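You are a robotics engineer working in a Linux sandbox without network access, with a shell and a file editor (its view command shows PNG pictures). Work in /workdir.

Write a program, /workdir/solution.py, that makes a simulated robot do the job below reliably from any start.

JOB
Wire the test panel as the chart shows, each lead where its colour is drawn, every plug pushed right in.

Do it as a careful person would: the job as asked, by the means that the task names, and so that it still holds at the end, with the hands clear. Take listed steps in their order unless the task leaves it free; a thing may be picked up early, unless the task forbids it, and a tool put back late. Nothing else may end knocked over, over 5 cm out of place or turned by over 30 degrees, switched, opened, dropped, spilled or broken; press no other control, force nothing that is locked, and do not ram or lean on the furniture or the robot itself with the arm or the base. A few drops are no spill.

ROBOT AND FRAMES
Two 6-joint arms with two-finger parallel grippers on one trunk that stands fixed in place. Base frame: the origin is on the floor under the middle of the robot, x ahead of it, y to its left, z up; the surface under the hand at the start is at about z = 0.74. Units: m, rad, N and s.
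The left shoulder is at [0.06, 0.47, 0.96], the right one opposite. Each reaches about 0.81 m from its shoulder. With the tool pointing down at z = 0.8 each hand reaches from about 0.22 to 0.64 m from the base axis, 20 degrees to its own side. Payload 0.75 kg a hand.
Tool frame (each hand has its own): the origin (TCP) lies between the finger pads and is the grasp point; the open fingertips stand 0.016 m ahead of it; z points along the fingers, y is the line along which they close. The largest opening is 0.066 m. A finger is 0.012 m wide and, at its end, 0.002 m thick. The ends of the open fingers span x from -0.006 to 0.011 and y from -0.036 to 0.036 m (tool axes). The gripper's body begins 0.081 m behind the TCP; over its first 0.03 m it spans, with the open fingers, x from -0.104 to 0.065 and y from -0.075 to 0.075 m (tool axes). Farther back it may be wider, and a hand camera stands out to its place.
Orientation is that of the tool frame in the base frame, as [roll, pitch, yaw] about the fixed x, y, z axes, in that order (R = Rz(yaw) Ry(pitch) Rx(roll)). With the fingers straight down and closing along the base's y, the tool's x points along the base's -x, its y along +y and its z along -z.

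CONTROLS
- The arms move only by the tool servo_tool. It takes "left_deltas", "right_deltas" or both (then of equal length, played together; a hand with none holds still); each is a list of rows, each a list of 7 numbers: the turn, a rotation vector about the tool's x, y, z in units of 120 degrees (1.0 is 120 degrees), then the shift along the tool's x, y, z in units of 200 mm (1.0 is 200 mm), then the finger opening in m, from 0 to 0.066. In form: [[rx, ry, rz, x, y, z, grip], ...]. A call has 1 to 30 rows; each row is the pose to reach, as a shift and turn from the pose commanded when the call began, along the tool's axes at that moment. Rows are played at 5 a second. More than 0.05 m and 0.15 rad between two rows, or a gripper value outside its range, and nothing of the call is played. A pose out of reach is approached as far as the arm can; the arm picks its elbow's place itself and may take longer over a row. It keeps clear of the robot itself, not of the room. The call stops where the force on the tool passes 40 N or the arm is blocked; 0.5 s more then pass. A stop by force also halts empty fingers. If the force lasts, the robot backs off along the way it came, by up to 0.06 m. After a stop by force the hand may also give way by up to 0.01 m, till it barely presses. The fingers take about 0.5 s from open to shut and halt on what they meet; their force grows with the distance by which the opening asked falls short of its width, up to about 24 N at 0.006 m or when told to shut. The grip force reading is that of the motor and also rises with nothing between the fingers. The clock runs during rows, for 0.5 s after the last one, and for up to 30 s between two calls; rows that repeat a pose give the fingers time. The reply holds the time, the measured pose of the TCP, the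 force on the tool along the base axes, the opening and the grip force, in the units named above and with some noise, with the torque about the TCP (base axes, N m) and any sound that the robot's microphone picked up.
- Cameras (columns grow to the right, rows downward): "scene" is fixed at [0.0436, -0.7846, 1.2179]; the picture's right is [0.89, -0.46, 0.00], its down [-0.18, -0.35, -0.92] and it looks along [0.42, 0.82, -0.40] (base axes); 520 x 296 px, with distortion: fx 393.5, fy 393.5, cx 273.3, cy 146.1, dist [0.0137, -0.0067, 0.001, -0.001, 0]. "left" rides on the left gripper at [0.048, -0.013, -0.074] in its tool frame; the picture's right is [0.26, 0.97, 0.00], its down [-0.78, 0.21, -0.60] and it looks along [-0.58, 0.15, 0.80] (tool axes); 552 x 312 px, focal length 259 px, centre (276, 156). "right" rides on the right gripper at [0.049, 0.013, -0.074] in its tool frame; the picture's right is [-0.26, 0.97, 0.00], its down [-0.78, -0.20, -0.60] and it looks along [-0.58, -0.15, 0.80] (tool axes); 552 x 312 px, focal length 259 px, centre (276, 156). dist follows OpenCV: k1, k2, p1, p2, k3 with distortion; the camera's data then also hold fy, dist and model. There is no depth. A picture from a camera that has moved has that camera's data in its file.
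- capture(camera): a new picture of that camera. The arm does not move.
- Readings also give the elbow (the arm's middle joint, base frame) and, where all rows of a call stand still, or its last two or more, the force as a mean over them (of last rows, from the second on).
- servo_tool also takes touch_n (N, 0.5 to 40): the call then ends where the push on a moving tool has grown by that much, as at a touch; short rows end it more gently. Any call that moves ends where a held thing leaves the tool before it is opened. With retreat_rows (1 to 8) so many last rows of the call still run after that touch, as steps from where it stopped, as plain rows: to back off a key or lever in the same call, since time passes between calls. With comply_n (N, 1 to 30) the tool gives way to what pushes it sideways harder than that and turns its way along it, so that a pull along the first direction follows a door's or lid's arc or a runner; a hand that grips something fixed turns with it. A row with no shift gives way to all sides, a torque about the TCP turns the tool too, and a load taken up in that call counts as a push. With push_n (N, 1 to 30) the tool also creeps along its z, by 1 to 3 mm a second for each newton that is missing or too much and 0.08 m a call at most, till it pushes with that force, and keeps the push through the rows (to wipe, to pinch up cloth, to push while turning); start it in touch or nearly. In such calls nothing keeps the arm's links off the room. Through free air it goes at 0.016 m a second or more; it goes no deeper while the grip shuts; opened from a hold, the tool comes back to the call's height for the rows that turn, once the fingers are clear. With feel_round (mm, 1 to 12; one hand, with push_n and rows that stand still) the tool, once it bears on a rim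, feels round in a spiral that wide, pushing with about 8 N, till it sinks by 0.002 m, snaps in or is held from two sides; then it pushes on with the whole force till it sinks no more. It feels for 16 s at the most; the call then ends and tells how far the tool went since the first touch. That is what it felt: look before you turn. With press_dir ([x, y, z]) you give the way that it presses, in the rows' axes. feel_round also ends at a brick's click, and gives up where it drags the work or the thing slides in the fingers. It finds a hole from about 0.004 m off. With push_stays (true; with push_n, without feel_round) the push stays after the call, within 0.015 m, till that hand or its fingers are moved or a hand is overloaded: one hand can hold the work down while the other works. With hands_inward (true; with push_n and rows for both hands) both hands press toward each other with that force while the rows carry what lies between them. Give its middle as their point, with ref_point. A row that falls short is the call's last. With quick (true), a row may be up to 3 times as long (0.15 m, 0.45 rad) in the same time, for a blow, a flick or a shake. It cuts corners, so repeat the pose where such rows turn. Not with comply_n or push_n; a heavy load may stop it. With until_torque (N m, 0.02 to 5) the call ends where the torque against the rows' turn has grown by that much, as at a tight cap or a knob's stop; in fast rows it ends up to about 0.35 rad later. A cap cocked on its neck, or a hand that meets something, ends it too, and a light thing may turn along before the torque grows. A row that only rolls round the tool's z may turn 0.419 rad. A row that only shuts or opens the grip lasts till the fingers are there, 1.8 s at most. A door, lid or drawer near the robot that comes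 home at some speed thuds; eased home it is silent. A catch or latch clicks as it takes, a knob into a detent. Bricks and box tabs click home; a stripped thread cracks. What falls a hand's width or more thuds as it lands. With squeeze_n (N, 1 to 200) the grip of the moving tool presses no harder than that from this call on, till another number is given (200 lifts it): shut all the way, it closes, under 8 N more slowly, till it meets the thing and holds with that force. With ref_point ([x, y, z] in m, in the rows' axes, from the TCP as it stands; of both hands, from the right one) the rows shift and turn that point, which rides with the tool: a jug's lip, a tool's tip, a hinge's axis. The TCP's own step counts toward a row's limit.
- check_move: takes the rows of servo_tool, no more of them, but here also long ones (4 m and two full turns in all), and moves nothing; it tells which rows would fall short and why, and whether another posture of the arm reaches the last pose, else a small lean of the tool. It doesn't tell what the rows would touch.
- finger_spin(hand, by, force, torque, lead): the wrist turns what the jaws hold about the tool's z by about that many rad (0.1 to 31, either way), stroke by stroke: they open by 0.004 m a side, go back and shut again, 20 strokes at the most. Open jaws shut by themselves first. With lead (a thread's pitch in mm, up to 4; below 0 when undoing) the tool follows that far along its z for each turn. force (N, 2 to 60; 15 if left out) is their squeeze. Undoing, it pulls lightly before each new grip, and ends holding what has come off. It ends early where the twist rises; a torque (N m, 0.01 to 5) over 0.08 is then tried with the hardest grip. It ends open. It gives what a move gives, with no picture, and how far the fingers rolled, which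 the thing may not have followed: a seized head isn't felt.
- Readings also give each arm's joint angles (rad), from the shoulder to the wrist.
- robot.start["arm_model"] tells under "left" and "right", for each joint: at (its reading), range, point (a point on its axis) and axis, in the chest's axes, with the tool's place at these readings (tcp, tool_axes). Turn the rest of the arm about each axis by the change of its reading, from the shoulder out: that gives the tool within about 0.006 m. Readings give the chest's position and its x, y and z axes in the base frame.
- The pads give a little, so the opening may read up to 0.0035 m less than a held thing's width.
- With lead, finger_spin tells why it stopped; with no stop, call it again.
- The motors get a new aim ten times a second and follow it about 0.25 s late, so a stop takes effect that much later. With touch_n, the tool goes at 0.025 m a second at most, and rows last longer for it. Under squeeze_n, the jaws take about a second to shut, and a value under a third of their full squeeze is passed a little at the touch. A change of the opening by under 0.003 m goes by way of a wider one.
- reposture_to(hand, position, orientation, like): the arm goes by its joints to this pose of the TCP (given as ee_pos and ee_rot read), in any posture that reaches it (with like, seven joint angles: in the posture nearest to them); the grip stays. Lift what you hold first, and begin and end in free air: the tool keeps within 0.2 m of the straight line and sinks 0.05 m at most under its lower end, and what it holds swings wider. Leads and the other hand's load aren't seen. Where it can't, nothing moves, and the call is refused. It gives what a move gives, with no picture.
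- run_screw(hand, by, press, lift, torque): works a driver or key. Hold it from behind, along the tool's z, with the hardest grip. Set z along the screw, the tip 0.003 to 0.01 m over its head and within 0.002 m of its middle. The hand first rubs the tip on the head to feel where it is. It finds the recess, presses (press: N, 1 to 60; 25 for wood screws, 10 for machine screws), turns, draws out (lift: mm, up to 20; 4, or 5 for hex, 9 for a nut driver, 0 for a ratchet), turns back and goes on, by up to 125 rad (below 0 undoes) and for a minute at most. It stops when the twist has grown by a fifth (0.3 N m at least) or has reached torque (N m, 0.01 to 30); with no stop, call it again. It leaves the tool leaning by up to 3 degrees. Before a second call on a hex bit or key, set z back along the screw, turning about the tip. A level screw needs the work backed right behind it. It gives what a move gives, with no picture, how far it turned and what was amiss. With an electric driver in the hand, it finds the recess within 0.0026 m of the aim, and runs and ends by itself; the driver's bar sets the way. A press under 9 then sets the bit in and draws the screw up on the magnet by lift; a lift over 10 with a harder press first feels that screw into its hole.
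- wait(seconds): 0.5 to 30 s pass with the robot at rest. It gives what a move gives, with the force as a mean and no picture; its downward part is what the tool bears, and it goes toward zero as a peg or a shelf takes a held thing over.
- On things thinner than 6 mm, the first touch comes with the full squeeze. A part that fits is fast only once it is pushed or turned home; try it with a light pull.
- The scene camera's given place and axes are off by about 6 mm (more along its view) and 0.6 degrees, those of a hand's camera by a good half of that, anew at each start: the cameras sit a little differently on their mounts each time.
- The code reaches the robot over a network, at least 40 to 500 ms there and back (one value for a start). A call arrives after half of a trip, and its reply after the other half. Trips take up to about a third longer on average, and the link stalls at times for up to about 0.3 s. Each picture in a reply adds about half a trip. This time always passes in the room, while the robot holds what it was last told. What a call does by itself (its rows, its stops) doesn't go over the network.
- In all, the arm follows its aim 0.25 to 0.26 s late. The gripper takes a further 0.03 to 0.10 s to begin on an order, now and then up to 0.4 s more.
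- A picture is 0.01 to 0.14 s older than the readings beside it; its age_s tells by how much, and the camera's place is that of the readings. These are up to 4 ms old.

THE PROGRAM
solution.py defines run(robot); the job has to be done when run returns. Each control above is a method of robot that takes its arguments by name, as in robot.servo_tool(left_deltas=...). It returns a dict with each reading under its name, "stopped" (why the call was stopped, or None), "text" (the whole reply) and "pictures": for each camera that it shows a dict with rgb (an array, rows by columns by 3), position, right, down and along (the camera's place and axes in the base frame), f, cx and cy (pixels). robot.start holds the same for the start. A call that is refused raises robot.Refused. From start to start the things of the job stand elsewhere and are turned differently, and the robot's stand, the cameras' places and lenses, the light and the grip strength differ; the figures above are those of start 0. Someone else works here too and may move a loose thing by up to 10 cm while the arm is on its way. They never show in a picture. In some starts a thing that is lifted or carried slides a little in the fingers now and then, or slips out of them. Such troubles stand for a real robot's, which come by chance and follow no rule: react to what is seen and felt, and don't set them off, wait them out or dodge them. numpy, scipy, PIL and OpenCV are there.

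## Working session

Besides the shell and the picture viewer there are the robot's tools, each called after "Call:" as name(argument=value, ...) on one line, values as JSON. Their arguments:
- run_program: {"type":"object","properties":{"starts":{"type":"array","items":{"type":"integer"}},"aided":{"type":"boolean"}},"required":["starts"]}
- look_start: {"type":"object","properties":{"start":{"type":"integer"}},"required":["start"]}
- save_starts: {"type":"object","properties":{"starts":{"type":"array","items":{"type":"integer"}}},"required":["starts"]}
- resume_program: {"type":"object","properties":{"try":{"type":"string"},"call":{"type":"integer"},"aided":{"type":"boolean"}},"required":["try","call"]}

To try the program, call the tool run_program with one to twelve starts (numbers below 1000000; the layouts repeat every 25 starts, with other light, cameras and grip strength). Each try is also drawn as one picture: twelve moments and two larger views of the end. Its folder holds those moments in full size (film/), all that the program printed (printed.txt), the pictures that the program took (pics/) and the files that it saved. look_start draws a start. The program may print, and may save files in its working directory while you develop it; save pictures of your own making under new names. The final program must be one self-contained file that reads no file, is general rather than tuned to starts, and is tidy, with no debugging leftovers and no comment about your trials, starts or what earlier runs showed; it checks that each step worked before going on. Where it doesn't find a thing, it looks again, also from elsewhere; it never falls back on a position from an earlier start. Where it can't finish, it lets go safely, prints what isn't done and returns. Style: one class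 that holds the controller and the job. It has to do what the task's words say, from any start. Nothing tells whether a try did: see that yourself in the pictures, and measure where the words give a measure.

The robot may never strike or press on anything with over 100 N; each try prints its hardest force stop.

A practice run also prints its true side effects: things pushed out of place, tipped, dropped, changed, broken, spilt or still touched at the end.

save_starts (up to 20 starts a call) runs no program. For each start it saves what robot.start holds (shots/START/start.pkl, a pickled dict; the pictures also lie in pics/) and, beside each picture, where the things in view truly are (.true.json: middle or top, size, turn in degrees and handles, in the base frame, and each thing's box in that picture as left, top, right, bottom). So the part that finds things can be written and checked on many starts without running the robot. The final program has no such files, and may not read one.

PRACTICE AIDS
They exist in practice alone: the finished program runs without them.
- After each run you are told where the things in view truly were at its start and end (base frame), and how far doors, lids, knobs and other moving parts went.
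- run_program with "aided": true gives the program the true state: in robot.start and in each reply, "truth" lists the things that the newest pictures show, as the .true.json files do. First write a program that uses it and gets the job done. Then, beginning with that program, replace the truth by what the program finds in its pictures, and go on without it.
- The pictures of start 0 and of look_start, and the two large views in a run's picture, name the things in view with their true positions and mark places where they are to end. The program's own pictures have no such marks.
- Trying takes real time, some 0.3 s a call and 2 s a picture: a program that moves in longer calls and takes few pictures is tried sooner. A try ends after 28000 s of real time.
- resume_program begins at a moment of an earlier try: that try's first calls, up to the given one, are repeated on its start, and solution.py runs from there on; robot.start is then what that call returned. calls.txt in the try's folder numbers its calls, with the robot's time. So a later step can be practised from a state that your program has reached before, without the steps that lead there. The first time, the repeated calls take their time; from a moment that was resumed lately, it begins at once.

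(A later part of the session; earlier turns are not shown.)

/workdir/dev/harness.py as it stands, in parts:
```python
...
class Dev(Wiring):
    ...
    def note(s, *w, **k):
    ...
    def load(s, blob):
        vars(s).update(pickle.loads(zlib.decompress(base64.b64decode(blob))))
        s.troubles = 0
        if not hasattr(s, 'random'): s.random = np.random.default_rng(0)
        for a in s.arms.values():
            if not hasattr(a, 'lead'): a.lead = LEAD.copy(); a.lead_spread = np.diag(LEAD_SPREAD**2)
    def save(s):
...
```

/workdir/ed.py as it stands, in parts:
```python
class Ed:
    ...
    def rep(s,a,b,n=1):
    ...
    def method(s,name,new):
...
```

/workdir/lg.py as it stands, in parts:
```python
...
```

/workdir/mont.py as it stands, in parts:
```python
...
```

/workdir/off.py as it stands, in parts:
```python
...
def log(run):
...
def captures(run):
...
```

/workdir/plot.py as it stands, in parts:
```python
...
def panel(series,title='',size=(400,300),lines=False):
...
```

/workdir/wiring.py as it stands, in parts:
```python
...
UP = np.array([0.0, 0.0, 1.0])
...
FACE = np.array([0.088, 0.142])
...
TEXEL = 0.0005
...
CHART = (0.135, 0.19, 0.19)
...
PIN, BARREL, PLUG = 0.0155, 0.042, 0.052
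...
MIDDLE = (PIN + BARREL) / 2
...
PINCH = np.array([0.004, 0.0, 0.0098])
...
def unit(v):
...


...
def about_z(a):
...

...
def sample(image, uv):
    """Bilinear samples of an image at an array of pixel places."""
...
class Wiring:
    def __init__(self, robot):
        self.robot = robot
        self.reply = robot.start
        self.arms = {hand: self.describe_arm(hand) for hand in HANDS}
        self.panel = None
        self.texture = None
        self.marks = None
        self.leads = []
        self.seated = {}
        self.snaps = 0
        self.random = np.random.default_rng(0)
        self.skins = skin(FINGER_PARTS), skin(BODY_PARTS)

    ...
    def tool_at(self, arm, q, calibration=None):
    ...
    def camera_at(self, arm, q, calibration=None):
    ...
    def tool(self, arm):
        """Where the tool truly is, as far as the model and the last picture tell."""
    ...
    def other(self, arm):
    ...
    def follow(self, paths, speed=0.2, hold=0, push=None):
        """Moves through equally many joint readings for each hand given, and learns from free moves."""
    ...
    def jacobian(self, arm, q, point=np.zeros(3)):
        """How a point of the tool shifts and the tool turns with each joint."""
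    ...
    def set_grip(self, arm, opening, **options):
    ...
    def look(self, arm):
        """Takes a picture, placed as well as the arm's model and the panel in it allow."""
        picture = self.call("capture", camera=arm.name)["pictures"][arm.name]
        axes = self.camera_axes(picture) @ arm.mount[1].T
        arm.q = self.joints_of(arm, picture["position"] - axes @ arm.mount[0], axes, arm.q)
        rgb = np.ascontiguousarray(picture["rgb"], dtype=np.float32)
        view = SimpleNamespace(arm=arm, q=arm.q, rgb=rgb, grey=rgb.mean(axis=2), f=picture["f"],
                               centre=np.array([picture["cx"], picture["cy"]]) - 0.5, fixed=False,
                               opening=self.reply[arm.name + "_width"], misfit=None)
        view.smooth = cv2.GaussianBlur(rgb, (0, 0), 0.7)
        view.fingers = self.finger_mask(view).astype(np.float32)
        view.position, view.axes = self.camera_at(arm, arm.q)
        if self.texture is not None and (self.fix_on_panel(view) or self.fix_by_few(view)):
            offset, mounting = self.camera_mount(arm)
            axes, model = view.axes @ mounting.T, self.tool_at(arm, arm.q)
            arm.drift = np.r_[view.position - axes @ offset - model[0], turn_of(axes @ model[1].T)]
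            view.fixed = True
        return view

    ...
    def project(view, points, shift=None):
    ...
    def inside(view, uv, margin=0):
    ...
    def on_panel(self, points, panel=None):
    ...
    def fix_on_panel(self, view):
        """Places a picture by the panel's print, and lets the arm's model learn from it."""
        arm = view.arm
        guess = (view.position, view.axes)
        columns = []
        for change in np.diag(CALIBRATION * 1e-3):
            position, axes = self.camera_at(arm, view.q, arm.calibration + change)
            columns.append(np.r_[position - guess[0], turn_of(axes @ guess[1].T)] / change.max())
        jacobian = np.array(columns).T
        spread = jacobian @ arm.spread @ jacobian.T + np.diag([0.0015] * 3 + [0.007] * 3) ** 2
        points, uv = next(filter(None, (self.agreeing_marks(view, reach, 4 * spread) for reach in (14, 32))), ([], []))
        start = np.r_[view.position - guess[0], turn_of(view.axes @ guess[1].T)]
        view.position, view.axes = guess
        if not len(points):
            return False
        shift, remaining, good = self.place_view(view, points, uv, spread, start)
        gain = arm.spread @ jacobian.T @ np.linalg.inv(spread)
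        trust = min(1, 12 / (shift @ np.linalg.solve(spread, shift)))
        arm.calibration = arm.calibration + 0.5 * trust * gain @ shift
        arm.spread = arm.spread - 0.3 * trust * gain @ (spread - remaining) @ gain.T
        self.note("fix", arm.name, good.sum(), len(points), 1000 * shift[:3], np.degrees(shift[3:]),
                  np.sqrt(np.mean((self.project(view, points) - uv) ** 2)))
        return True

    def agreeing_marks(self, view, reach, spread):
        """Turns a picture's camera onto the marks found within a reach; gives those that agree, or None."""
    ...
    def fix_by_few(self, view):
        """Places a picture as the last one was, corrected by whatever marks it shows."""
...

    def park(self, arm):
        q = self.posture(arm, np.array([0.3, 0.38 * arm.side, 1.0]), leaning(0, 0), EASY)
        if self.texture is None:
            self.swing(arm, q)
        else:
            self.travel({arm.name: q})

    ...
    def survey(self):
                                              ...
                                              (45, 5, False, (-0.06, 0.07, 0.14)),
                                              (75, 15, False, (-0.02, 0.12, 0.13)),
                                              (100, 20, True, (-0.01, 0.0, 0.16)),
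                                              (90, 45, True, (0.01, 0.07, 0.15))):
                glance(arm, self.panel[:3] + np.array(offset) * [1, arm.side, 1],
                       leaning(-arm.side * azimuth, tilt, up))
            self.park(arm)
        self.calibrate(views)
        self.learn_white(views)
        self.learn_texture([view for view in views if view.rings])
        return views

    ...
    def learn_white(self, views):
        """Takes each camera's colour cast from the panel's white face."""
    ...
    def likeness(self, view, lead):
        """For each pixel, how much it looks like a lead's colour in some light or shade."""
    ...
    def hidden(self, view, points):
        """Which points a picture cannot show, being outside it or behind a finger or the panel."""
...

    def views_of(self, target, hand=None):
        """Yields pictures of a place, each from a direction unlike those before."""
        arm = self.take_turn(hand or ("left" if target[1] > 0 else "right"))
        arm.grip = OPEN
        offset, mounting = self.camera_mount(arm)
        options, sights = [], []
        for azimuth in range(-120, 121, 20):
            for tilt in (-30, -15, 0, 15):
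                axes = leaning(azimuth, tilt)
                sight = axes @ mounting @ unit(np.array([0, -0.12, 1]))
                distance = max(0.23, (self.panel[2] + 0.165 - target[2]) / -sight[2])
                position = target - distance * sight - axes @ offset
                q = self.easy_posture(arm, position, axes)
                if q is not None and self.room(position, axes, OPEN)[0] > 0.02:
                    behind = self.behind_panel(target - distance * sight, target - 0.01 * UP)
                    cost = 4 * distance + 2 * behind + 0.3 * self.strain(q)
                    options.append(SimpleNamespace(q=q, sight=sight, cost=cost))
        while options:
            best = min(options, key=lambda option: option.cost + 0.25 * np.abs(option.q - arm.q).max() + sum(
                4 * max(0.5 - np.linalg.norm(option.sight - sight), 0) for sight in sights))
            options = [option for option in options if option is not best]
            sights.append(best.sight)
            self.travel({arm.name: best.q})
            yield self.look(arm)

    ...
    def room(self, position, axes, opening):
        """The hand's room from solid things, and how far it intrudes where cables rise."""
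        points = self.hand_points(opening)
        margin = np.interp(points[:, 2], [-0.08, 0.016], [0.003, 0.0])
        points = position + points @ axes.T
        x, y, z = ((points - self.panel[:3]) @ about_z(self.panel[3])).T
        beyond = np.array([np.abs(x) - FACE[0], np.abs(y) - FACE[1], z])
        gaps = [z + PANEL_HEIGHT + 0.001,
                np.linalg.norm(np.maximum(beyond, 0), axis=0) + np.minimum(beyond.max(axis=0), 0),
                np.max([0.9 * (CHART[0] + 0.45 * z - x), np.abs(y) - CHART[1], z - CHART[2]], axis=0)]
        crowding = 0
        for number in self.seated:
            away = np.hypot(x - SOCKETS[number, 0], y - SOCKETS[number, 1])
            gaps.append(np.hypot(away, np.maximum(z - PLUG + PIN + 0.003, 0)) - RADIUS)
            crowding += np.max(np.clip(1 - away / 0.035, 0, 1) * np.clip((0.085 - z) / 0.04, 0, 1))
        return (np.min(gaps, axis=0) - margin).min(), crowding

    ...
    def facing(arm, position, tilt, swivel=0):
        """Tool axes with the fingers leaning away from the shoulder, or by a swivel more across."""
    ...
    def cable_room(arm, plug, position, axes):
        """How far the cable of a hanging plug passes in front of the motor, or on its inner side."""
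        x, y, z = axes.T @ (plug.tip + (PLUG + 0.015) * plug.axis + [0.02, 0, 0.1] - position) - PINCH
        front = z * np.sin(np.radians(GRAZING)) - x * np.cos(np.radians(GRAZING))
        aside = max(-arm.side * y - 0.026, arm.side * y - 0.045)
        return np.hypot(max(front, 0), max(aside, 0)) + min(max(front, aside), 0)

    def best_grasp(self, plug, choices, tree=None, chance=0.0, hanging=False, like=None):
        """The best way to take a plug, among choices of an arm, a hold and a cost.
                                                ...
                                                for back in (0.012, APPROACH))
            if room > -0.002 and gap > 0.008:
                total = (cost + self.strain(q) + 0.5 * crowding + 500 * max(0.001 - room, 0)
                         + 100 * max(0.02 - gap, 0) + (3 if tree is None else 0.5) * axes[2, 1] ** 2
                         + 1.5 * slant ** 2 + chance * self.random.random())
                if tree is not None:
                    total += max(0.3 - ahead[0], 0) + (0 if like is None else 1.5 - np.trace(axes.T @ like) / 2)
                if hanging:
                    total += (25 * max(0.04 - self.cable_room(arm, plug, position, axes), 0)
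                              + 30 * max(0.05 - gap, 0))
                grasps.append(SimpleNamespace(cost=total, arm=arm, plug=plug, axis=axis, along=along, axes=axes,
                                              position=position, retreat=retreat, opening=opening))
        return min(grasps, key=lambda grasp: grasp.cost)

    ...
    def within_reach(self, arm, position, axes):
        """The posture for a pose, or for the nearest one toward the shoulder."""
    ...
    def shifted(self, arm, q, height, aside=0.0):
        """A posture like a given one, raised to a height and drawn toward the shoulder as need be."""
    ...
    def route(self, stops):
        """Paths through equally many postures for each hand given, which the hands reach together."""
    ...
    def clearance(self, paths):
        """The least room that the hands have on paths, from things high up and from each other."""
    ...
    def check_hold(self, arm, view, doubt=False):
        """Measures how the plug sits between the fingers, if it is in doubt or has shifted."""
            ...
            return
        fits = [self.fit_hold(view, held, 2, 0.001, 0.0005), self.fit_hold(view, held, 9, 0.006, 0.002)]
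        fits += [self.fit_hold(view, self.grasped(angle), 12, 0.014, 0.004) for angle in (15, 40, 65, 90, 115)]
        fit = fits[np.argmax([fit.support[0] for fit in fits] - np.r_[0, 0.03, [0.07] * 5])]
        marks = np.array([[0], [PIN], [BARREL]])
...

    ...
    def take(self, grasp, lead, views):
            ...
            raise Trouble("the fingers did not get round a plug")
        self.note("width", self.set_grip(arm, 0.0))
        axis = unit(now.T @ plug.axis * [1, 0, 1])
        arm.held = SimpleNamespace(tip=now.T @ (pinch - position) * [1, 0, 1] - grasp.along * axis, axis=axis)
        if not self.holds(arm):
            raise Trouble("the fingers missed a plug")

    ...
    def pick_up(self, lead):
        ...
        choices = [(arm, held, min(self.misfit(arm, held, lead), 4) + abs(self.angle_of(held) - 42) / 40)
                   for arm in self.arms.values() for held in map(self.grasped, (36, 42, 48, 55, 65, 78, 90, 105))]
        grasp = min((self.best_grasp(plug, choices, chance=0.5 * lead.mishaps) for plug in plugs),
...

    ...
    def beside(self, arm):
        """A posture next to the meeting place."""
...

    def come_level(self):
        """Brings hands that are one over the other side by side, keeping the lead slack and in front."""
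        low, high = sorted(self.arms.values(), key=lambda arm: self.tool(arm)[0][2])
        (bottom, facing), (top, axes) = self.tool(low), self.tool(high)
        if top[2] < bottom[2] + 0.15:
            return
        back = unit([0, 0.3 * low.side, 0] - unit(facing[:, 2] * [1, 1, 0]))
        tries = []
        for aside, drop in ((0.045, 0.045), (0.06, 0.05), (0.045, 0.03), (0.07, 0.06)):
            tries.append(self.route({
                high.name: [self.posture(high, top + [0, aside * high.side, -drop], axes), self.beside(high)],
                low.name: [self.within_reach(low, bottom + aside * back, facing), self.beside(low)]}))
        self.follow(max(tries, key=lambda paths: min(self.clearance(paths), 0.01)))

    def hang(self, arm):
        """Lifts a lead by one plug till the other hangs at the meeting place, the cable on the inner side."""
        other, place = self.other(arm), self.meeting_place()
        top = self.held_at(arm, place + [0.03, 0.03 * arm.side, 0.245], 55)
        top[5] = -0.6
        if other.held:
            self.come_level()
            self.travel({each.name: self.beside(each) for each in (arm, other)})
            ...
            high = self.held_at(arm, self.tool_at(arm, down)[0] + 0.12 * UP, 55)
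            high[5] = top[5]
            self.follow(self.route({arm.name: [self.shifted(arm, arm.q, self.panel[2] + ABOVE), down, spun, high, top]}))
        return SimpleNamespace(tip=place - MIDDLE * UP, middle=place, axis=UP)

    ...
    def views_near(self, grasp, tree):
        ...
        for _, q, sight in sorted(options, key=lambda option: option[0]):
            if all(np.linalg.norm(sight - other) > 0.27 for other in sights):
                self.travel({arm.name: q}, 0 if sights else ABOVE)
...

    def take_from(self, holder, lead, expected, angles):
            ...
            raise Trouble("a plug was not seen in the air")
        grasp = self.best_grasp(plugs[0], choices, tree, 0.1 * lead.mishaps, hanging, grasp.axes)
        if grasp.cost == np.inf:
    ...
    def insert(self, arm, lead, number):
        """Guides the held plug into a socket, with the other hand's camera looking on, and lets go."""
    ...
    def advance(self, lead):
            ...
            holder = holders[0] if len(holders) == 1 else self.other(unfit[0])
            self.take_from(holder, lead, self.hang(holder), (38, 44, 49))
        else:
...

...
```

View /workdir/v/a.png

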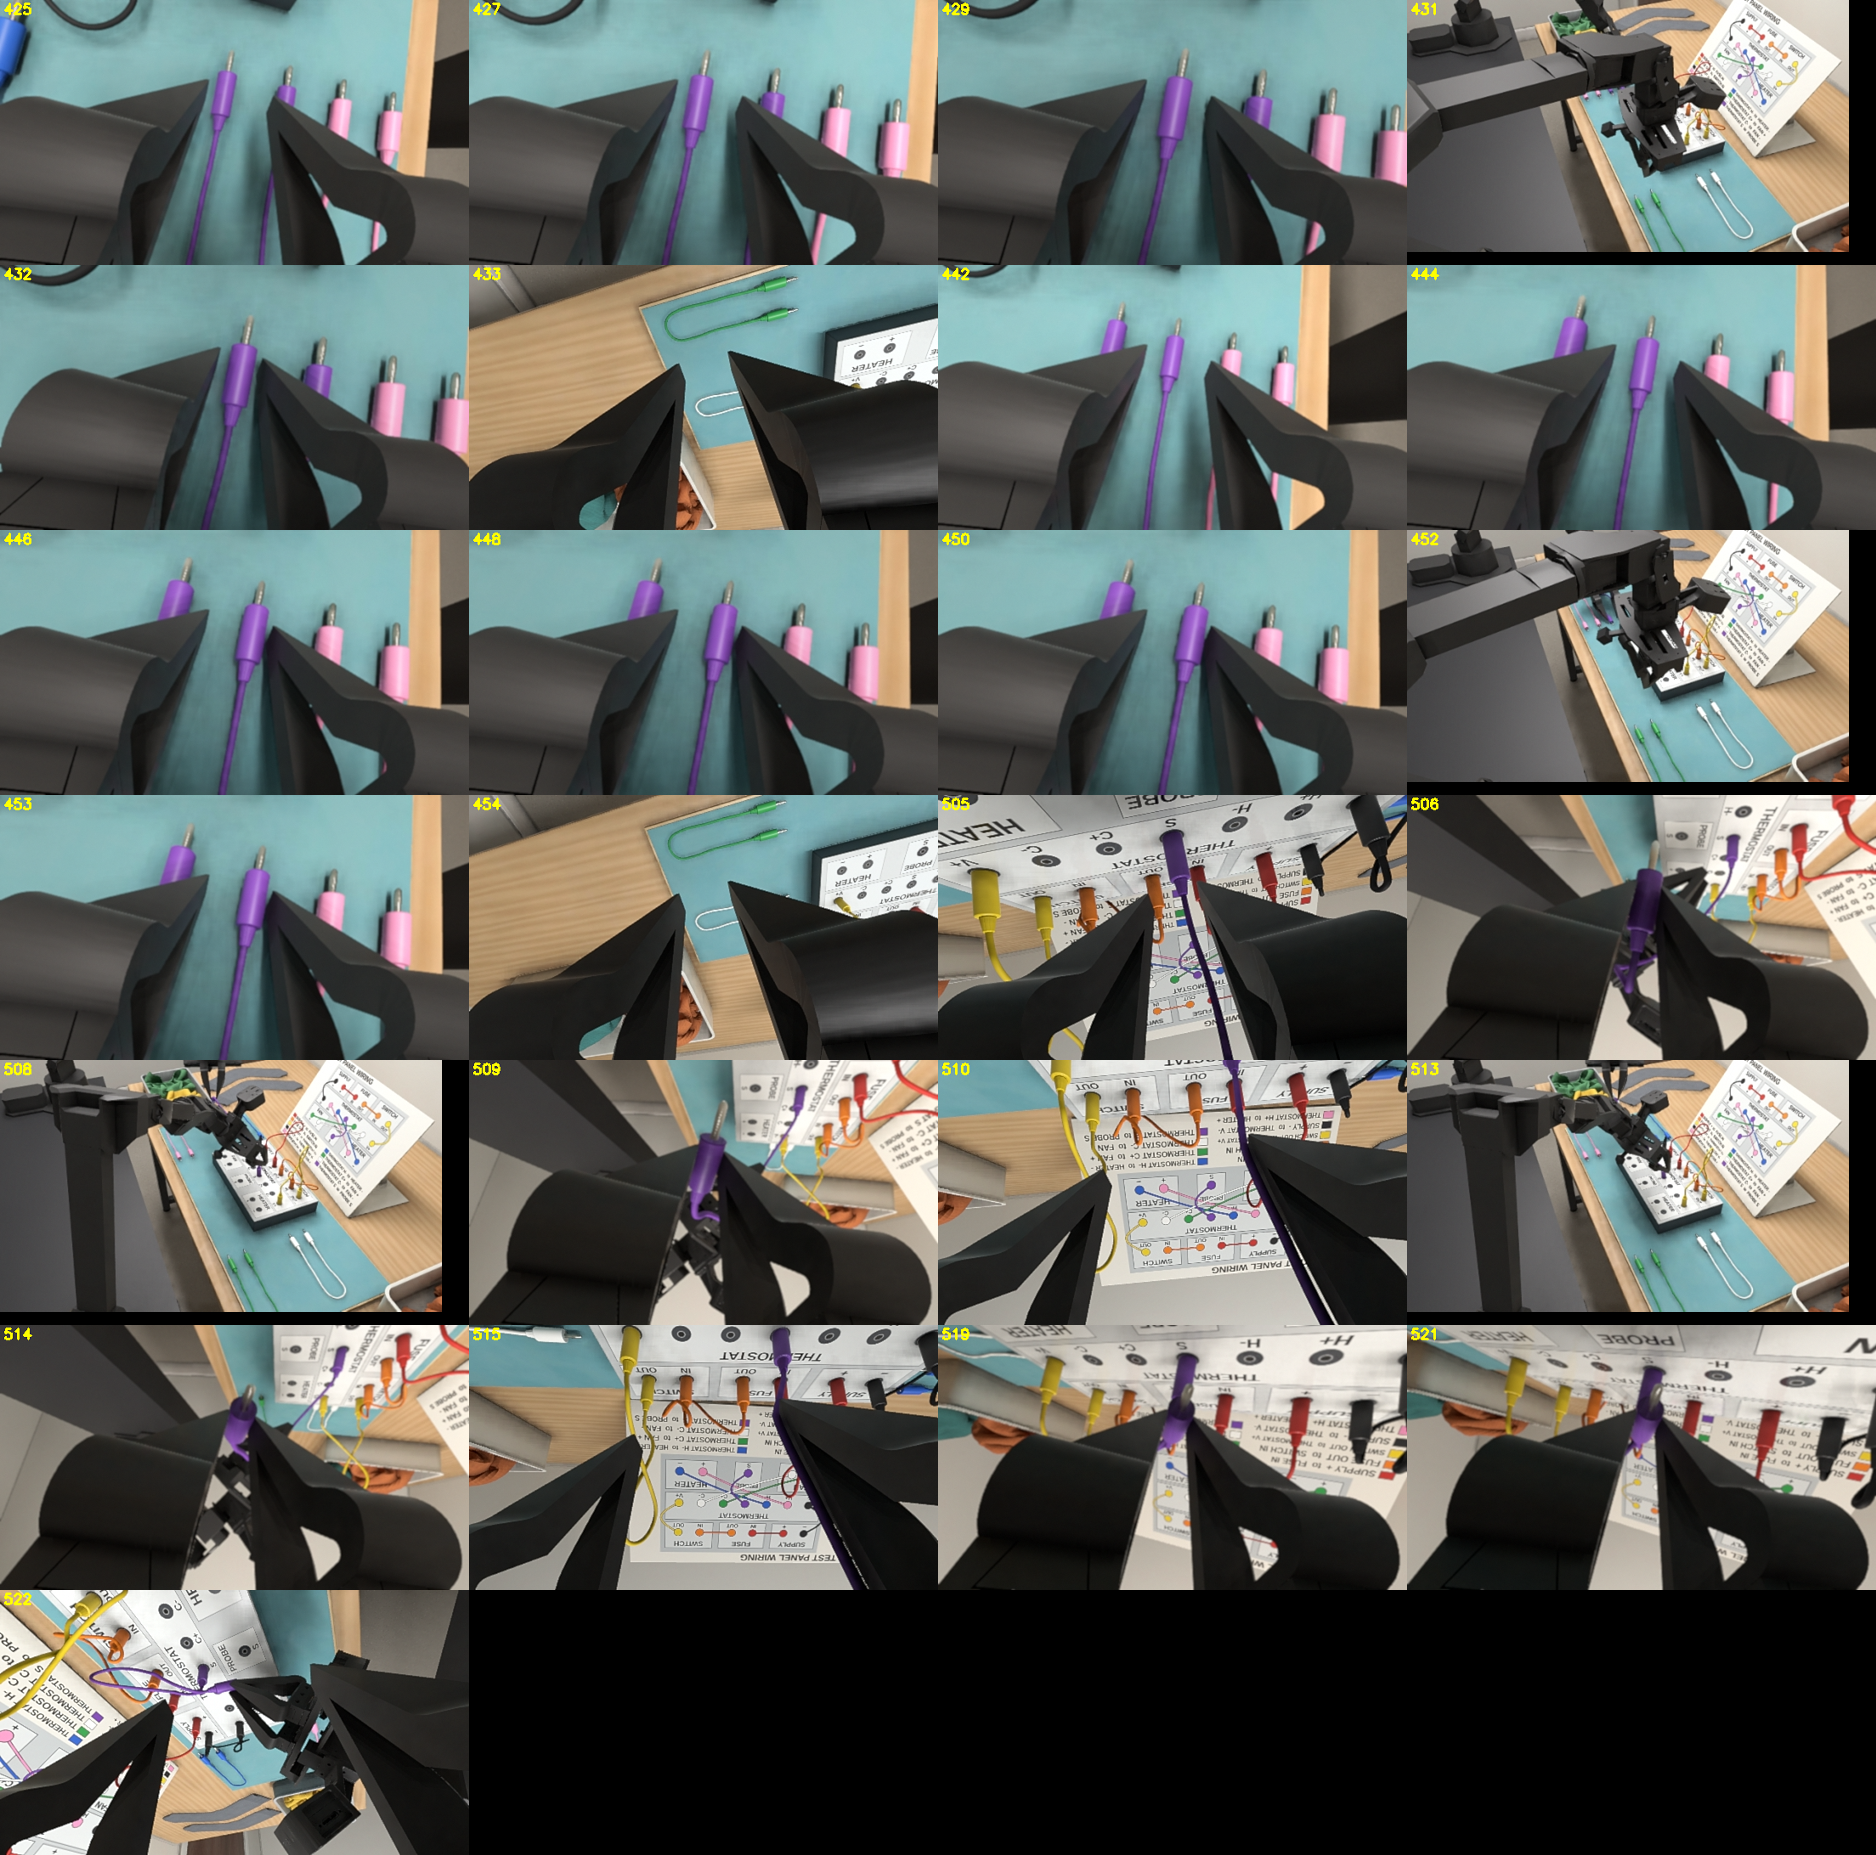

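```bash
cd /workdir; python lg.py 038_start8 422 468 fix,MARK,width,plug,found | cut -c1-150; python lg.py 038_start21 180 196 fix,MARK,width,flat,hover | cut -c1-170;  python lg.py 038_start21 288 310 fix,MARK,flat,hover | cut -c1-170; python lg.py 038_start21 360 402 fix,MARK,flat,hover | cut -c1-170; python off.py 038_start21 4 0.85 184-192 297-309 367-401
```

```text
422 flat 1.798 -0.0839 0.762 [0.5226 0.5724] 0.7602 [0.5511 0.5447]
422 flat 0.3508 -0.02429 0.7533 [0.46 0.515] 0.7496 [0.4542 0.5044]
422 pick (9, 15) left 0.5392 48 [-0.0024 -0.6692 -0.7431]
425 flat -1.344 -0.01457 0.8186 [0.5962] 0.8209 [0.5522]
427 flat 0.7574 -0.0465 0.8364 [0.5179] 0.8323 [0.415]
429 flat 0.4101 -0.04848 0.8177 [0.5626] 0.8117 [0.5195]
430 REPLY stopped in row 1 (left hand): the force on the tool passed its limit at 40 N (the readings are from after the stop); the commanded pose is n
430 TROUBLE an arm did not get to its goal
440 flat -1.628 -0.04229 0.7925 [0.6292 0.4161] 0.7627 [0.5824 0.2204]
440 flat -1.882 -0.03906 0.7533 [0.5837 0.4318] 0.7314 [0.5673 0.1904]
440 pick (9, 15) left 0.671 42 [-0.001 -0.7432 -0.6691]
442 flat -2.046 -0.02612 0.8437 [0.6609] 0.8395 [0.4461]
444 flat 4.66 -0.06225 0.8425 [0.593] 0.7993 [0.4549]
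446 flat 3.387 -0.04619 0.8472 [0.5159] 0.8178 [0.497]
448 flat 2.913 -0.02316 0.8346 [0.4972] 0.8055 [0.474]
450 flat 2.737 -0.0399 0.8438 [0.4535] 0.8221 [0.4963]
451 TROUBLE the fingers did not get round a plug
460 flat -2.042 -0.04477 0.7784 [0.6425 0.3927] 0.7303 [0.5574 0.2043]
460 flat -2.214 -0.03401 0.731 [0.6335 0.4097] 0.6936 [0.5903 0.2198]
460 pick (9, 15) left 0.9722 48 [-0.0087 -0.6691 -0.7431]
462 flat -2.114 -0.03017 0.8147 [0.6378] 0.8117 [0.4885]
464 flat 2.146 -0.04359 0.844 [0.5314] 0.8262 [0.4125]
466 flat 0.5894 -0.05762 0.8475 [0.5791] 0.844 [0.5375]
180 in air []
182 in air [([0.376, 0.017, 0.944], [-0.23, -0.58, 0.78], [0.99, 0.88])]
182 air grasp right 1.536 85 0 [0.9799 -0.197 0.0317] 0.1192
184 plug [0.3851 0.0056 0.9493] [-0.2042 -0.5997 0.7738] [0.3674] 0.7657 [9.6 -11.5 5.6] miss [-10.8 -3.3 50.7]
186 plug [0.4 -0.0091 0.9582] [-0.2512 -0.5652 0.7857] [0.3429] 0.6934 [14.9 -14.7 8.8] miss [-19.2 -1.2 30.8]
188 plug [0.3979 -0.0082 0.9572] [-0.2621 -0.5236 0.8107] [0.2788] 0.5263 [-2 0.9 -0.9] miss [-0.5 -1 -4.2]
190 plug [0.3943 -0.0081 0.9551] [-0.2763 -0.5599 0.7811] [0.3016] 0.5294 [-3.6 0 -2.2] miss [0.2 -0.2 -6]
192 plug [0.391 -0.0031 0.9524] [-0.2763 -0.5609 0.7804] [0.2876] 0.5188 [-3.3 5 -2.7] miss [5 0.9 -5.8]
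193 TROUBLE the fingers did not get round a plug
288 hold right [23.3 -0.3 27.5] 48.31 [0.5344] was [19.6 0 31.4] 47.54 [0.3012] 6.96
293 in air []
295 in air [([0.398, 0.013, 0.933], [0.4, 0.2, 0.89], [0.94, 0.94])]
295 air grasp left 1.271 44 -0.3714 [0.4028 -0.3128 -0.8602] 0.04007
297 plug [0.4098 0.0128 0.9226] [0.4007 0.0765 0.913] [0.2885] 0.9397 [11.6 0 -10.4] miss [-8.3 -2.3 59.5]
299 plug [0.4141 0.014 0.9289] [0.1706 0.093 0.9809] [0.3976] 0.9319 [4.3 1.2 6.3] miss [-6.8 -4.1 11.2]
301 plug [0.4218 0.0126 0.9295] [0.0034 0.0614 0.9981] [0.6879] 0.9512 [7.7 -1.4 0.6] miss [-7 -3.5 3.9]
303 plug [0.427 0.0125 0.933] [-0.0023 0.0626 0.998] [0.5598] 0.9178 [5.2 -0.1 3.5] miss [-5.2 -4.2 -0.9]
305 plug [0.4276 0.0105 0.9338] [-0.0936 -0.0012 0.9956] [0.2817] 0.7932 [0.6 -1.9 0.8] miss [0.6 -2.2 -0.5]
306 width 0
306 TROUBLE the fingers missed a plug
360 hold left [25.7 -0.1 32.8] 42.38 [0.4816] was [25.2 0.1 34] 41.82 [0.4816] 1.151
360 push 0 [0.2 0.1 -9] [-1.1, 2.0, 5.8]
361 push 3 [0.3 0.3 -12.6] [-3.0, 3.2, 12.9]
362 REPLY heard: snap
362 push 7 [0.6 0.5 -16.4] [-3.2, 3.7, 19.5]
363 push 11 [0.5 0.5 -16.4] [2.6, 1.5, 15.1]
368 SEAT 0 [True, True]
372 in air []
374 in air []
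376 in air []
378 in air []
380 TROUBLE a plug was not seen in the air
387 in air []
389 in air [([0.424, -0.005, 0.942], [0.21, 0.94, 0.26], [0.82, 0.64])]
389 TROUBLE a plug cannot be handed over
396 in air []
398 in air [([0.477, 0.049, 0.933], [-0.63, -0.34, 0.69], [0.59, 0.63])]
398 TROUBLE a plug cannot be handed over
```

View /workdir/v/a.png

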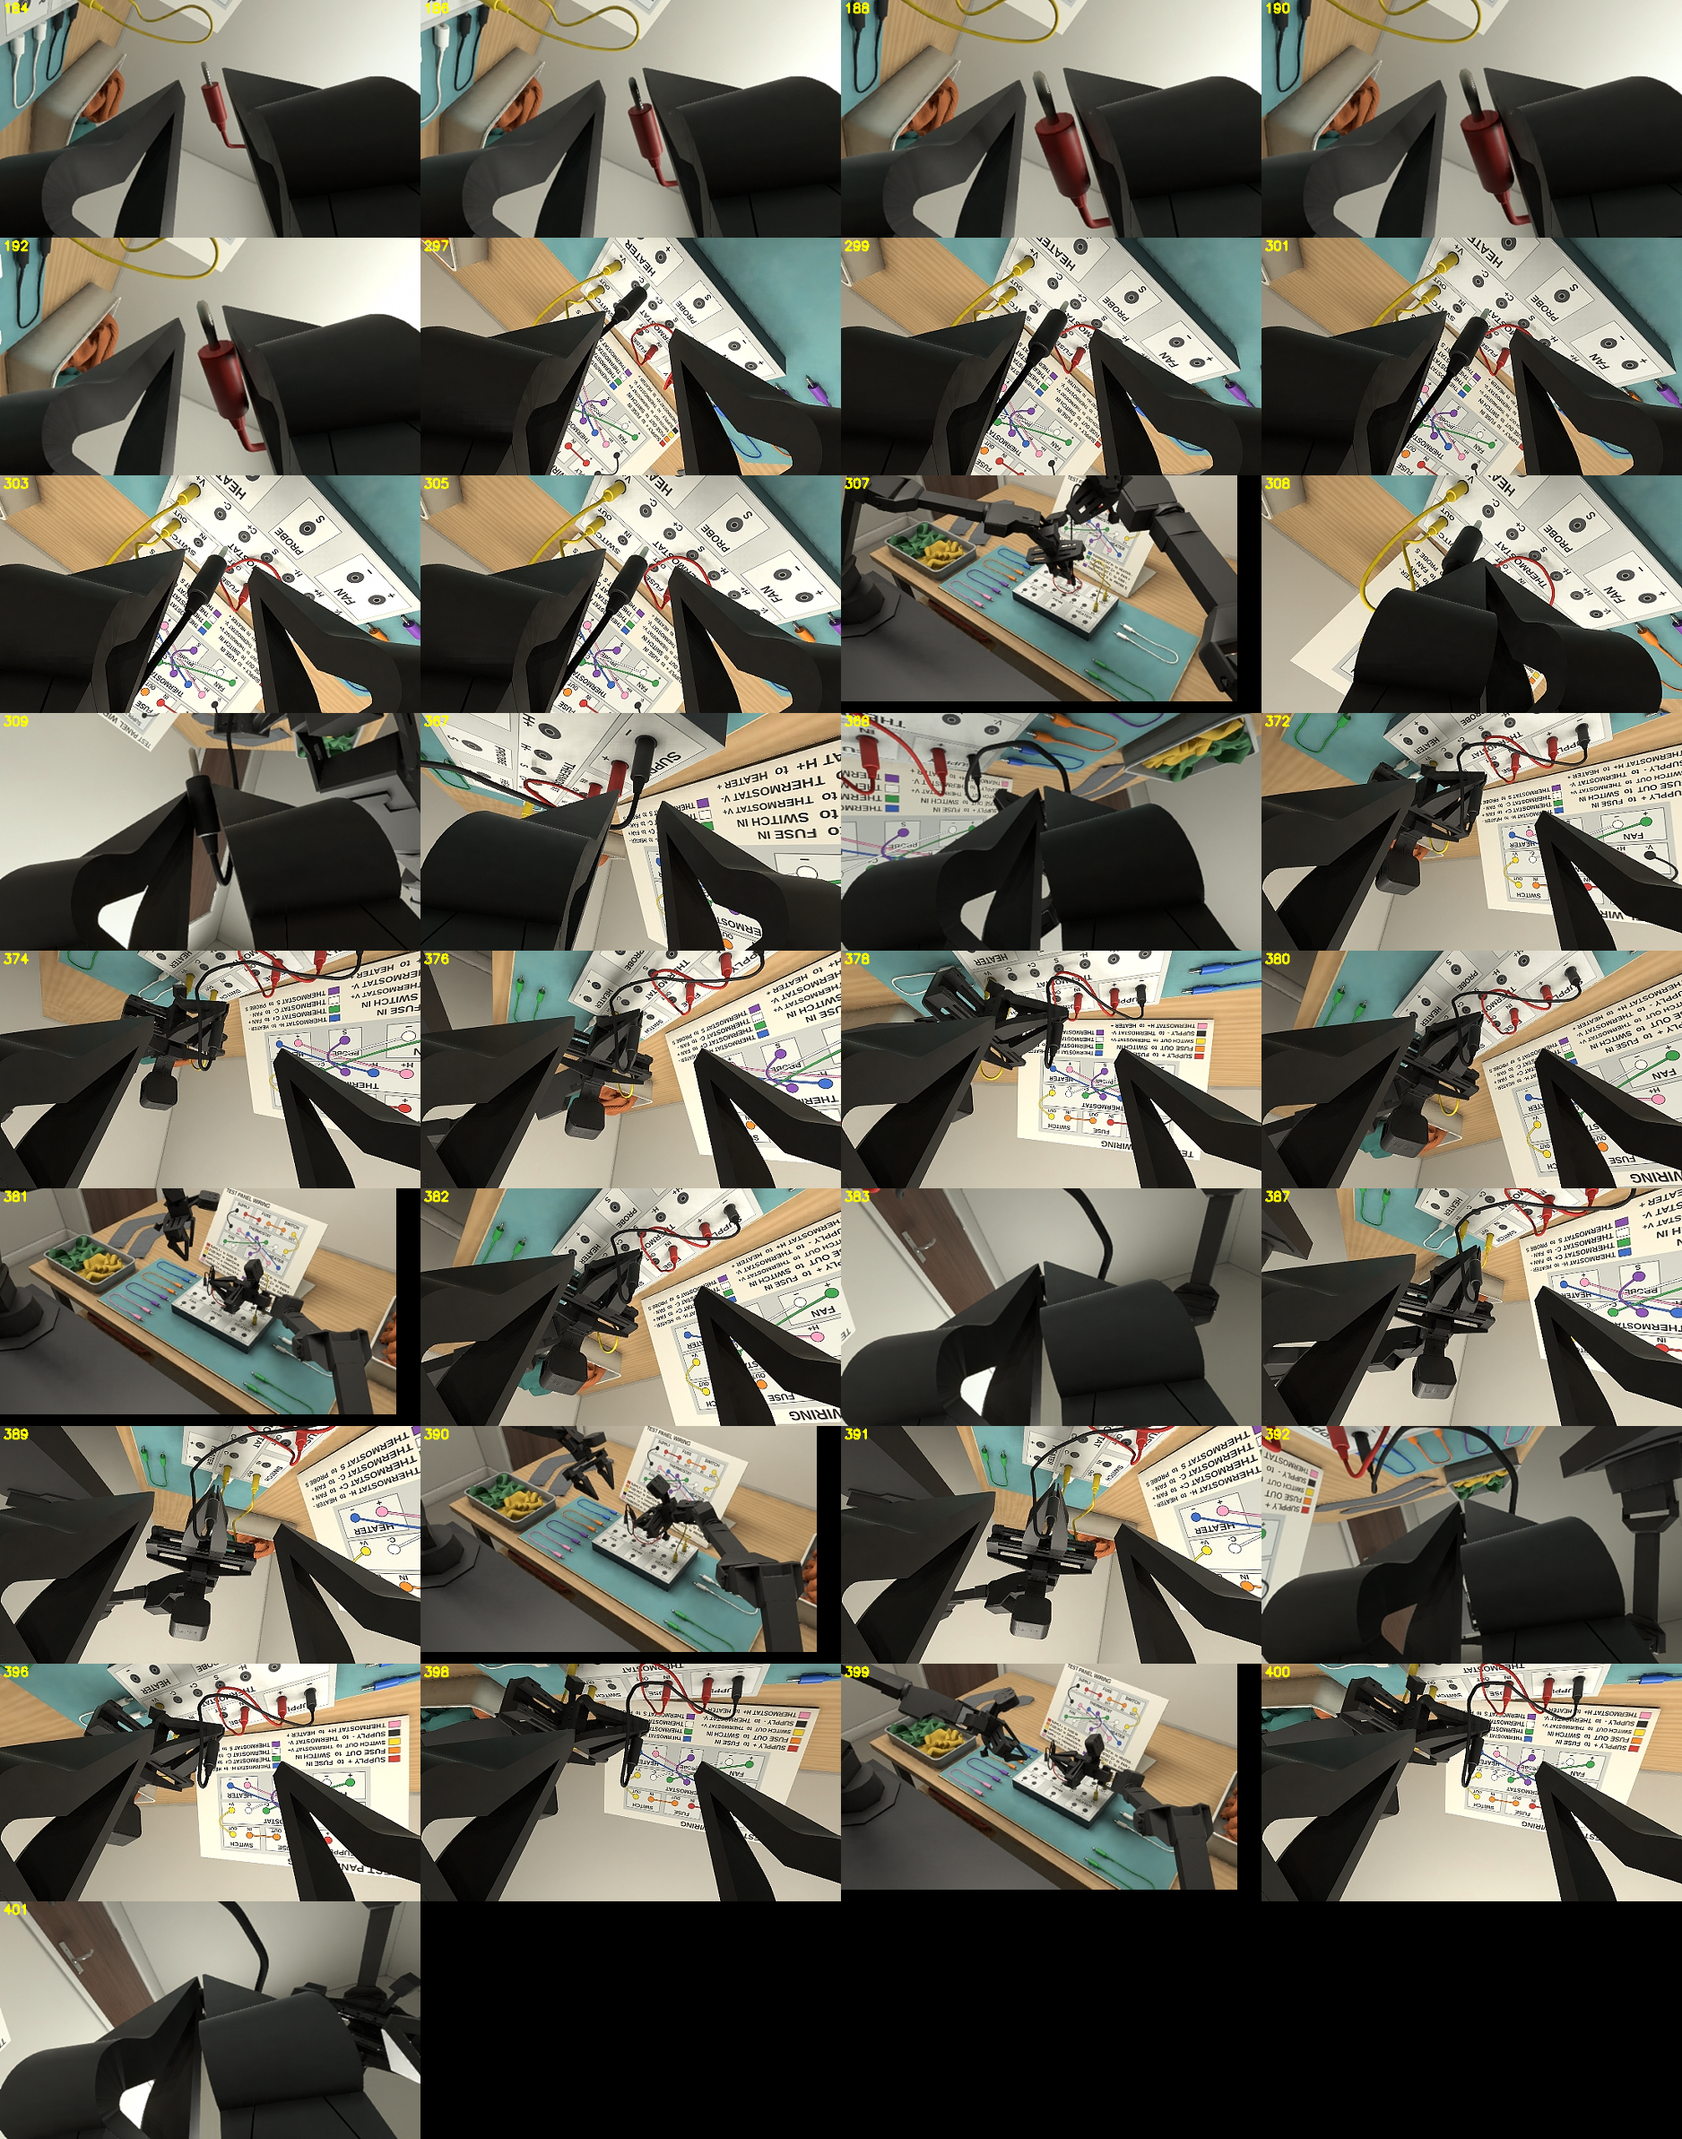

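```bash
cd /workdir; cat > t.py <<'E'
from ed import Ed
e=Ed()
# --- cable of a hanging plug
e.rep('''    def views_of(self, target, hand=None):''','''    def cable_above(self, views, lead, plug):
        """Where the cable of a hanging plug passes, 0.1 m above the plug's rear."""
        grid = np.arange(-0.045, 0.0451, 0.001)
        ways = np.array(list(product(grid, grid, [0.1])))
        points = plug.tip + PLUG * plug.axis + ways[:, None] * np.array([[0.85], [0.92], [1], [1.08]])
        merit = -3 * np.linalg.norm(ways[:, :2], axis=1)
        for view in views:
            ridge = np.linalg.norm(view.smooth - cv2.medianBlur(view.smooth.astype(np.uint8), 15), axis=2)
            ridge = ridge / (ridge + 25) * (0.3 + self.likeness(view, lead)) * (view.fingers == 0)
            uv = self.project(view, points)
            merit += (sample(cv2.GaussianBlur(ridge, (0, 0), 1.5), uv) * self.inside(view, uv)).mean(axis=1)
        self.note("cable", 1000 * ways[merit.argmax()], merit.max(), 1000 * ways[merit > merit.max() - 0.05].std(axis=0))
        return points[merit.argmax(), 2]

    def views_of(self, target, hand=None):''')
e.rep('''(plug.tip + (PLUG + 0.015) * plug.axis + [0.02, 0, 0.1] - position) - PINCH''','''(plug.cable - position) - PINCH''')
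e.rep('''aside = max(-arm.side * y - 0.026, arm.side * y - 0.045)
        return np.hypot(max(front, 0), max(aside, 0)) + min(max(front, aside), 0)''','''aside = -arm.side * y - 0.026
        return np.hypot(max(front, 0), max(aside, 0)) + min(max(front, aside), 0)''')
e.rep('''(25 * max(0.04 - self.cable_room(arm, plug, position, axes), 0)''','''(60 * max(0.025 - self.cable_room(arm, plug, position, axes), 0)''')
e.rep('''        return SimpleNamespace(tip=place - MIDDLE * UP, middle=place, axis=UP)''','''        return SimpleNamespace(tip=place - MIDDLE * UP, middle=place, axis=UP, cable=place + 0.125 * UP)''')
e.rep('''        grasp = self.best_grasp(plugs[0], choices, tree, 0.1 * lead.mishaps, hanging, grasp.axes)''','''        plugs[0].cable = self.cable_above(views, lead, plugs[0])
        grasp = self.best_grasp(plugs[0], choices, tree, 0.1 * lead.mishaps, hanging, grasp.axes)''')
e.rep('''            if all(np.linalg.norm(sight - other) > 0.27 for other in sights):''','''            if all(np.linalg.norm(unit(sight[:2]) - unit(other[:2])) > 0.4 for other in sights):''')
e.method('come_level','''
    def come_level(self):
        """Brings hands that are one over the other side by side, swinging the cable clear of the lower one."""
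        low, high = sorted(self.arms.values(), key=lambda arm: self.tool(arm)[0][2])
        (bottom, facing), (top, axes) = self.tool(low), self.tool(high)
        if top[2] < bottom[2] + 0.15:
            return
        ahead, length = unit(facing[:, 2] * [1, 1, 0]), np.linalg.norm(top - bottom)
        tries = []
        for back, aside in ((0.05, 0.15), (0.04, 0.17), (0.06, 0.12)):
            lows = [self.within_reach(low, bottom - back * ahead, facing)] * 2 + [self.beside(low)]
            places = [top[:2], top[:2] + [0, 0.08 * high.side],
                      self.tool_at(low, lows[2])[0][:2] + [0.03, aside * high.side]]
            highs = []
            for place, q in zip(places, lows):
                anchor = self.tool_at(low, q)[0]
                height = np.sqrt(max(length ** 2 - np.sum((place - anchor[:2]) ** 2), 0))
                highs.append(self.shifted(high, self.within_reach(high, np.r_[place, anchor[2] + height], axes), 0))
            tries.append(self.route({high.name: highs + [self.beside(high)], low.name: lows + lows[-1:]}))
        self.follow(max(tries, key=lambda paths: min(self.clearance(paths), 0.01)))
''')
e.rep('''highs.append(self.shifted(high, self.within_reach(high, np.r_[place, anchor[2] + height], axes), 0))''','''highs.append(self.within_reach(high, np.r_[place, anchor[2] + height], axes))''')
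e.rep('''            high[5] = top[5]
''','''            high[5] = -2.6 if shake else top[5]
''')
e.rep('def hang(self, arm):','def hang(self, arm, shake):')
e.rep('self.hang(holder), (38, 44, 49))','self.hang(holder, lead.mishaps > 0), (40, 45, 50))')
# --- picks
e.rep('(36, 42, 48, 55, 65, 78, 90, 105)','(48, 55, 65, 78, 90, 105)')
e.rep('''        self.note("width", self.set_grip(arm, 0.0))
''','''        try:
            self.set_grip(arm, 0.0)
        except Trouble:
            self.set_grip(arm, 0.0)
''')
e.rep('(15, 40, 65, 90, 115)]','(15, 40, 65, 90, 115, 140)]')
e.rep('[0.07] * 5]','[0.07] * 6]')
# --- panel moved
e.rep('''(self.fix_on_panel(view) or self.fix_by_few(view)):''','''(self.fix_on_panel(view) or self.follow_panel(view)
                                         or self.fix_by_few(view)):''')
e.rep('''        gain = arm.spread @ jacobian.T @ np.linalg.inv(spread)
''','''        if good.sum() < max(3, 0.6 * len(good)):
            view.position, view.axes = guess
            return False
        gain = arm.spread @ jacobian.T @ np.linalg.inv(spread)
''')
e.rep('''    def park(self, arm):''','''    def follow_panel(self, view):
        """Searches a picture for the panel, if it should show it well; tells if it has found it moved."""
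        marks = self.on_panel(self.marks)
        if (~self.hidden(view, marks + 0.001 * UP) & (unit(view.position - marks)[:, 2] > 0.3)).sum() < 12:
            return False
        cell, old, guess = 4 * TEXEL, self.panel, (view.position, view.axes)
        x, y = np.meshgrid(*(np.arange(-half - 0.14, half + 0.14, cell / 2) for half in FACE), indexing="ij")
        points = self.on_panel(np.stack([x, y, 0 * x], axis=-1))
        seen = ~self.hidden(view, points + 0.001 * UP) & (unit(view.position - points)[..., 2] > 0.25)
        flat = sample(view.grey, self.project(view, points))
        flat /= cv2.morphologyEx(flat, cv2.MORPH_CLOSE, np.ones((21, 21))) + 20

        def detail(image, scale):
            image = cv2.resize(image, None, fx=scale, fy=scale, interpolation=cv2.INTER_AREA)
            return cv2.GaussianBlur(image, (0, 0), 1) - cv2.GaussianBlur(image, (0, 0), 4)

        flat = detail(flat, 0.5) * cv2.erode(cv2.resize(seen.astype(np.float32), None, fx=0.5, fy=0.5), np.ones((5, 5)))
        pattern, guesses = np.pad(detail(self.texture, 0.25), 20), []
        for yaw in range(-30, 31, 2):
            spin = cv2.getRotationMatrix2D((np.array(pattern.shape[::-1]) - 1) / 2, yaw, 1)
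            score = cv2.matchTemplate(flat, cv2.warpAffine(pattern, spin, pattern.shape[::-1]), cv2.TM_CCORR)
            shift = (np.unravel_index(score.argmax(), score.shape) - (np.array(score.shape) - 1) / 2) * cell
            guesses.append((score.max(), np.r_[self.on_panel(np.r_[shift, 0]), old[3] + np.radians(yaw)]))
        found = []
        for _, self.panel in sorted(guesses, key=lambda guess: -guess[0])[:3]:
            match = self.agreeing_marks(view, 14, np.diag([0.004] * 3 + [0.03] * 3) ** 2)
            view.position, view.axes = guess
            if match and len(match[0]) >= 9:
                found.append(((match[0] - self.panel[:3]) @ about_z(self.panel[3]), match[1]))
        self.panel = old
        if found:
            local, uv = max(found, key=lambda match: len(match[0]))
            self.panel = old + np.insert(least_squares(lambda x: (self.project(
                view, self.on_panel(local, old + np.insert(x, 2, 0))) - uv).ravel(), np.zeros(3)).x, 2, 0)
            self.note("PANEL MOVED", self.panel - old, len(uv))
            if self.fix_on_panel(view):
                return True
        self.panel = old
        return False

    def park(self, arm):''')
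e.rep('''        self.learn_white(views)
''','''        self.chart = self.panel
        self.learn_white(views)
''')
e.rep('''        self.panel = None
''','''        self.panel = None
        self.chart = None
''')
e.rep('''        beyond = np.array([np.abs(x) - FACE[0], np.abs(y) - FACE[1], z])
''','''        u, v, _ = ((points - self.chart[:3]) @ about_z(self.chart[3])).T
        beyond = np.array([np.abs(x) - FACE[0], np.abs(y) - FACE[1], z])
''')
e.rep('''0.45 * z - x), np.abs(y) - CHART[1]''','''0.45 * z - u), np.abs(v) - CHART[1]''')
e.save()
E
python t.py; sed -i "s/        s.troubles = 0/        s.troubles = 0\n        if getattr(s, 'chart', None) is None: s.chart = s.panel/" dev/harness.py; cat > t.py <<'E'
from off import *
import time
run='038_start8'; L=log(run); print(sorted(L['states']))
d,G=load(run,516); p0=d.panel.copy()
for n,c in captures(run):
    if n in L['meta'] and 500<n<570:
        d.panel=p0.copy(); v=view(run,n,d); v.arm=d.arms[c]; v.position,v.axes=d.camera_at(v.arm,v.q); t=time.time(); d.ncall=n
        print(n,c,d.fix_on_panel(v) or d.follow_panel(v), round(time.time()-t,2))
# simulated moves of the panel
rng=np.random.default_rng(0); d.quiet=True; ok=0;N=0
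for n,c in captures(run):
    if n in L['meta'] and 380<n<500 and L['meta'][n]['fixed']:
        err=rng.uniform(-1,1,4)*[0.07,0.07,0,0.3]; d.panel=p0+err; v=view(run,n,d); v.arm=d.arms[c]; v.position,v.axes=d.camera_at(v.arm,v.q)
        a=d.fix_on_panel(v); b=a or d.follow_panel(v); print(n,int(a),int(b),(1000*(d.panel-p0)).round() if b else '',end=' | ')
E
python t.py
```

```text
[52, 65, 80, 103, 121, 140, 157, 172, 193, 213, 228, 243, 263, 286, 302, 321, 336, 355, 395, 416, 436, 456, 469, 488, 506, 511, 516]
 505   911     0 fix right 22 22 [0.2139 0.054 0.0793] [-0.0082 -0.0026 0.0533] 0.1201
505 right True 0.17
 506   911     0 fix left 24 24 [-0.2349 -0.0249 -0.1375] [-0.0609 -0.1149 0.0181] 0.1704
506 left True 0.13
 519   911     1 PANEL MOVED [-0.0194 -0.01 0 -0.0055] 21
 519   911     1 fix left 21 21 [0.1668 0.1883 -0.1844] [-0.0546 -0.0135 -0.0517] 0.1694
519 left True 1.08
 521   911     2 PANEL MOVED [-0.0198 -0.01 0 -0.0049] 26
 521   911     3 fix left 26 26 [-0.0672 0.2245 0.2683] [-0.0776 0.0756 -0.0328] 0.1609
521 left True 1.08
 522   911     4 PANEL MOVED [-0.0192 -0.0106 0 -0.0046] 22
 522   911     4 fix right 21 21 [-0.0679 0.7747 -0.3189] [-0.1251 -0.0385 -0.0469] 0.08065
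522 right True 1.24
532 left False 0.13
 535   911     5 PANEL MOVED [-0.02 -0.0098 0 -0.0046] 25
 535   911     5 fix left 25 25 [-0.1531 0.1552 0.1212] [-0.0553 -0.0092 -0.0141] 0.1816
535 left True 0.99
 536   911     6 PANEL MOVED [-0.0193 -0.0104 0 -0.0059] 22
 536   911     6 fix right 21 21 [-0.4092 0.5627 -0.5721] [-0.049 -0.1059 -0.1003] 0.08931
536 right True 1.13
546 left False 0.1
 549   911     7 PANEL MOVED [-0.0196 -0.0101 0 -0.0064] 26
 549   911     7 fix left 26 26 [0.2657 0.2382 -0.0609] [-0.0785 0.0411 -0.0861] 0.1841
549 left True 0.99
 550   911     8 PANEL MOVED [-0.0193 -0.0104 0 -0.0065] 23
 550   911     8 fix right 22 23 [-0.2215 0.5168 -0.4669] [-0.036 -0.0546 -0.1101] 0.195
550 right True 1.13
560 left False 0.08
 563   911    10 PANEL MOVED [-0.0202 -0.0097 0 -0.0043] 25
 563   911    10 fix left 25 25 [-0.3084 0.1437 0.3653] [-0.0607 0.0377 0.0251] 0.1733
563 left True 1.18
 564   911    11 PANEL MOVED [-0.0192 -0.0104 0 -0.0057] 22
 564   911    11 fix right 22 22 [-0.0056 0.6508 -0.2866] [-0.0887 -0.0152 -0.071] 0.1587
564 right True 1.15
387 0 0  | 394 0 0  | 395 0 0  | 397 0 0  | 399 0 0  | 400 0 1 [ 0. -0.  0.  2.] | 408 0 1 [0. 0. 0. 2.] | 415 0 1 [-1.  1.  0.  0.] | 416 0 1 [ 0. -1.  0.  2.] | 420 0 1 [ 0. -0.  0. -3.] | 422 0 1 [ 0. -1.  0. -1.] | 474 0 1 [ 1. -0.  0. -1.] | 476 0 1 [-1.  0.  0.  1.] | 478 0 1 [ 1. -0.  0.  1.] | 480 0 1 [ 1. -0.  0.  1.] | 482 0 1 [ 0. -0.  0.  1.] | 484 0 1 [0. 0. 0. 1.] | 486 0 1 [ 1. -0.  0.  1.] | 488 0 1 [1. 0. 0. 1.] | 491 0 1 [-0.  0.  0.  1.] | 493 0 1 [-0.  0.  0.  1.] | 494 0 1 [-0.  0.  0.  1.] | 498 0 1 [-1.  0.  0.  2.] | 
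```

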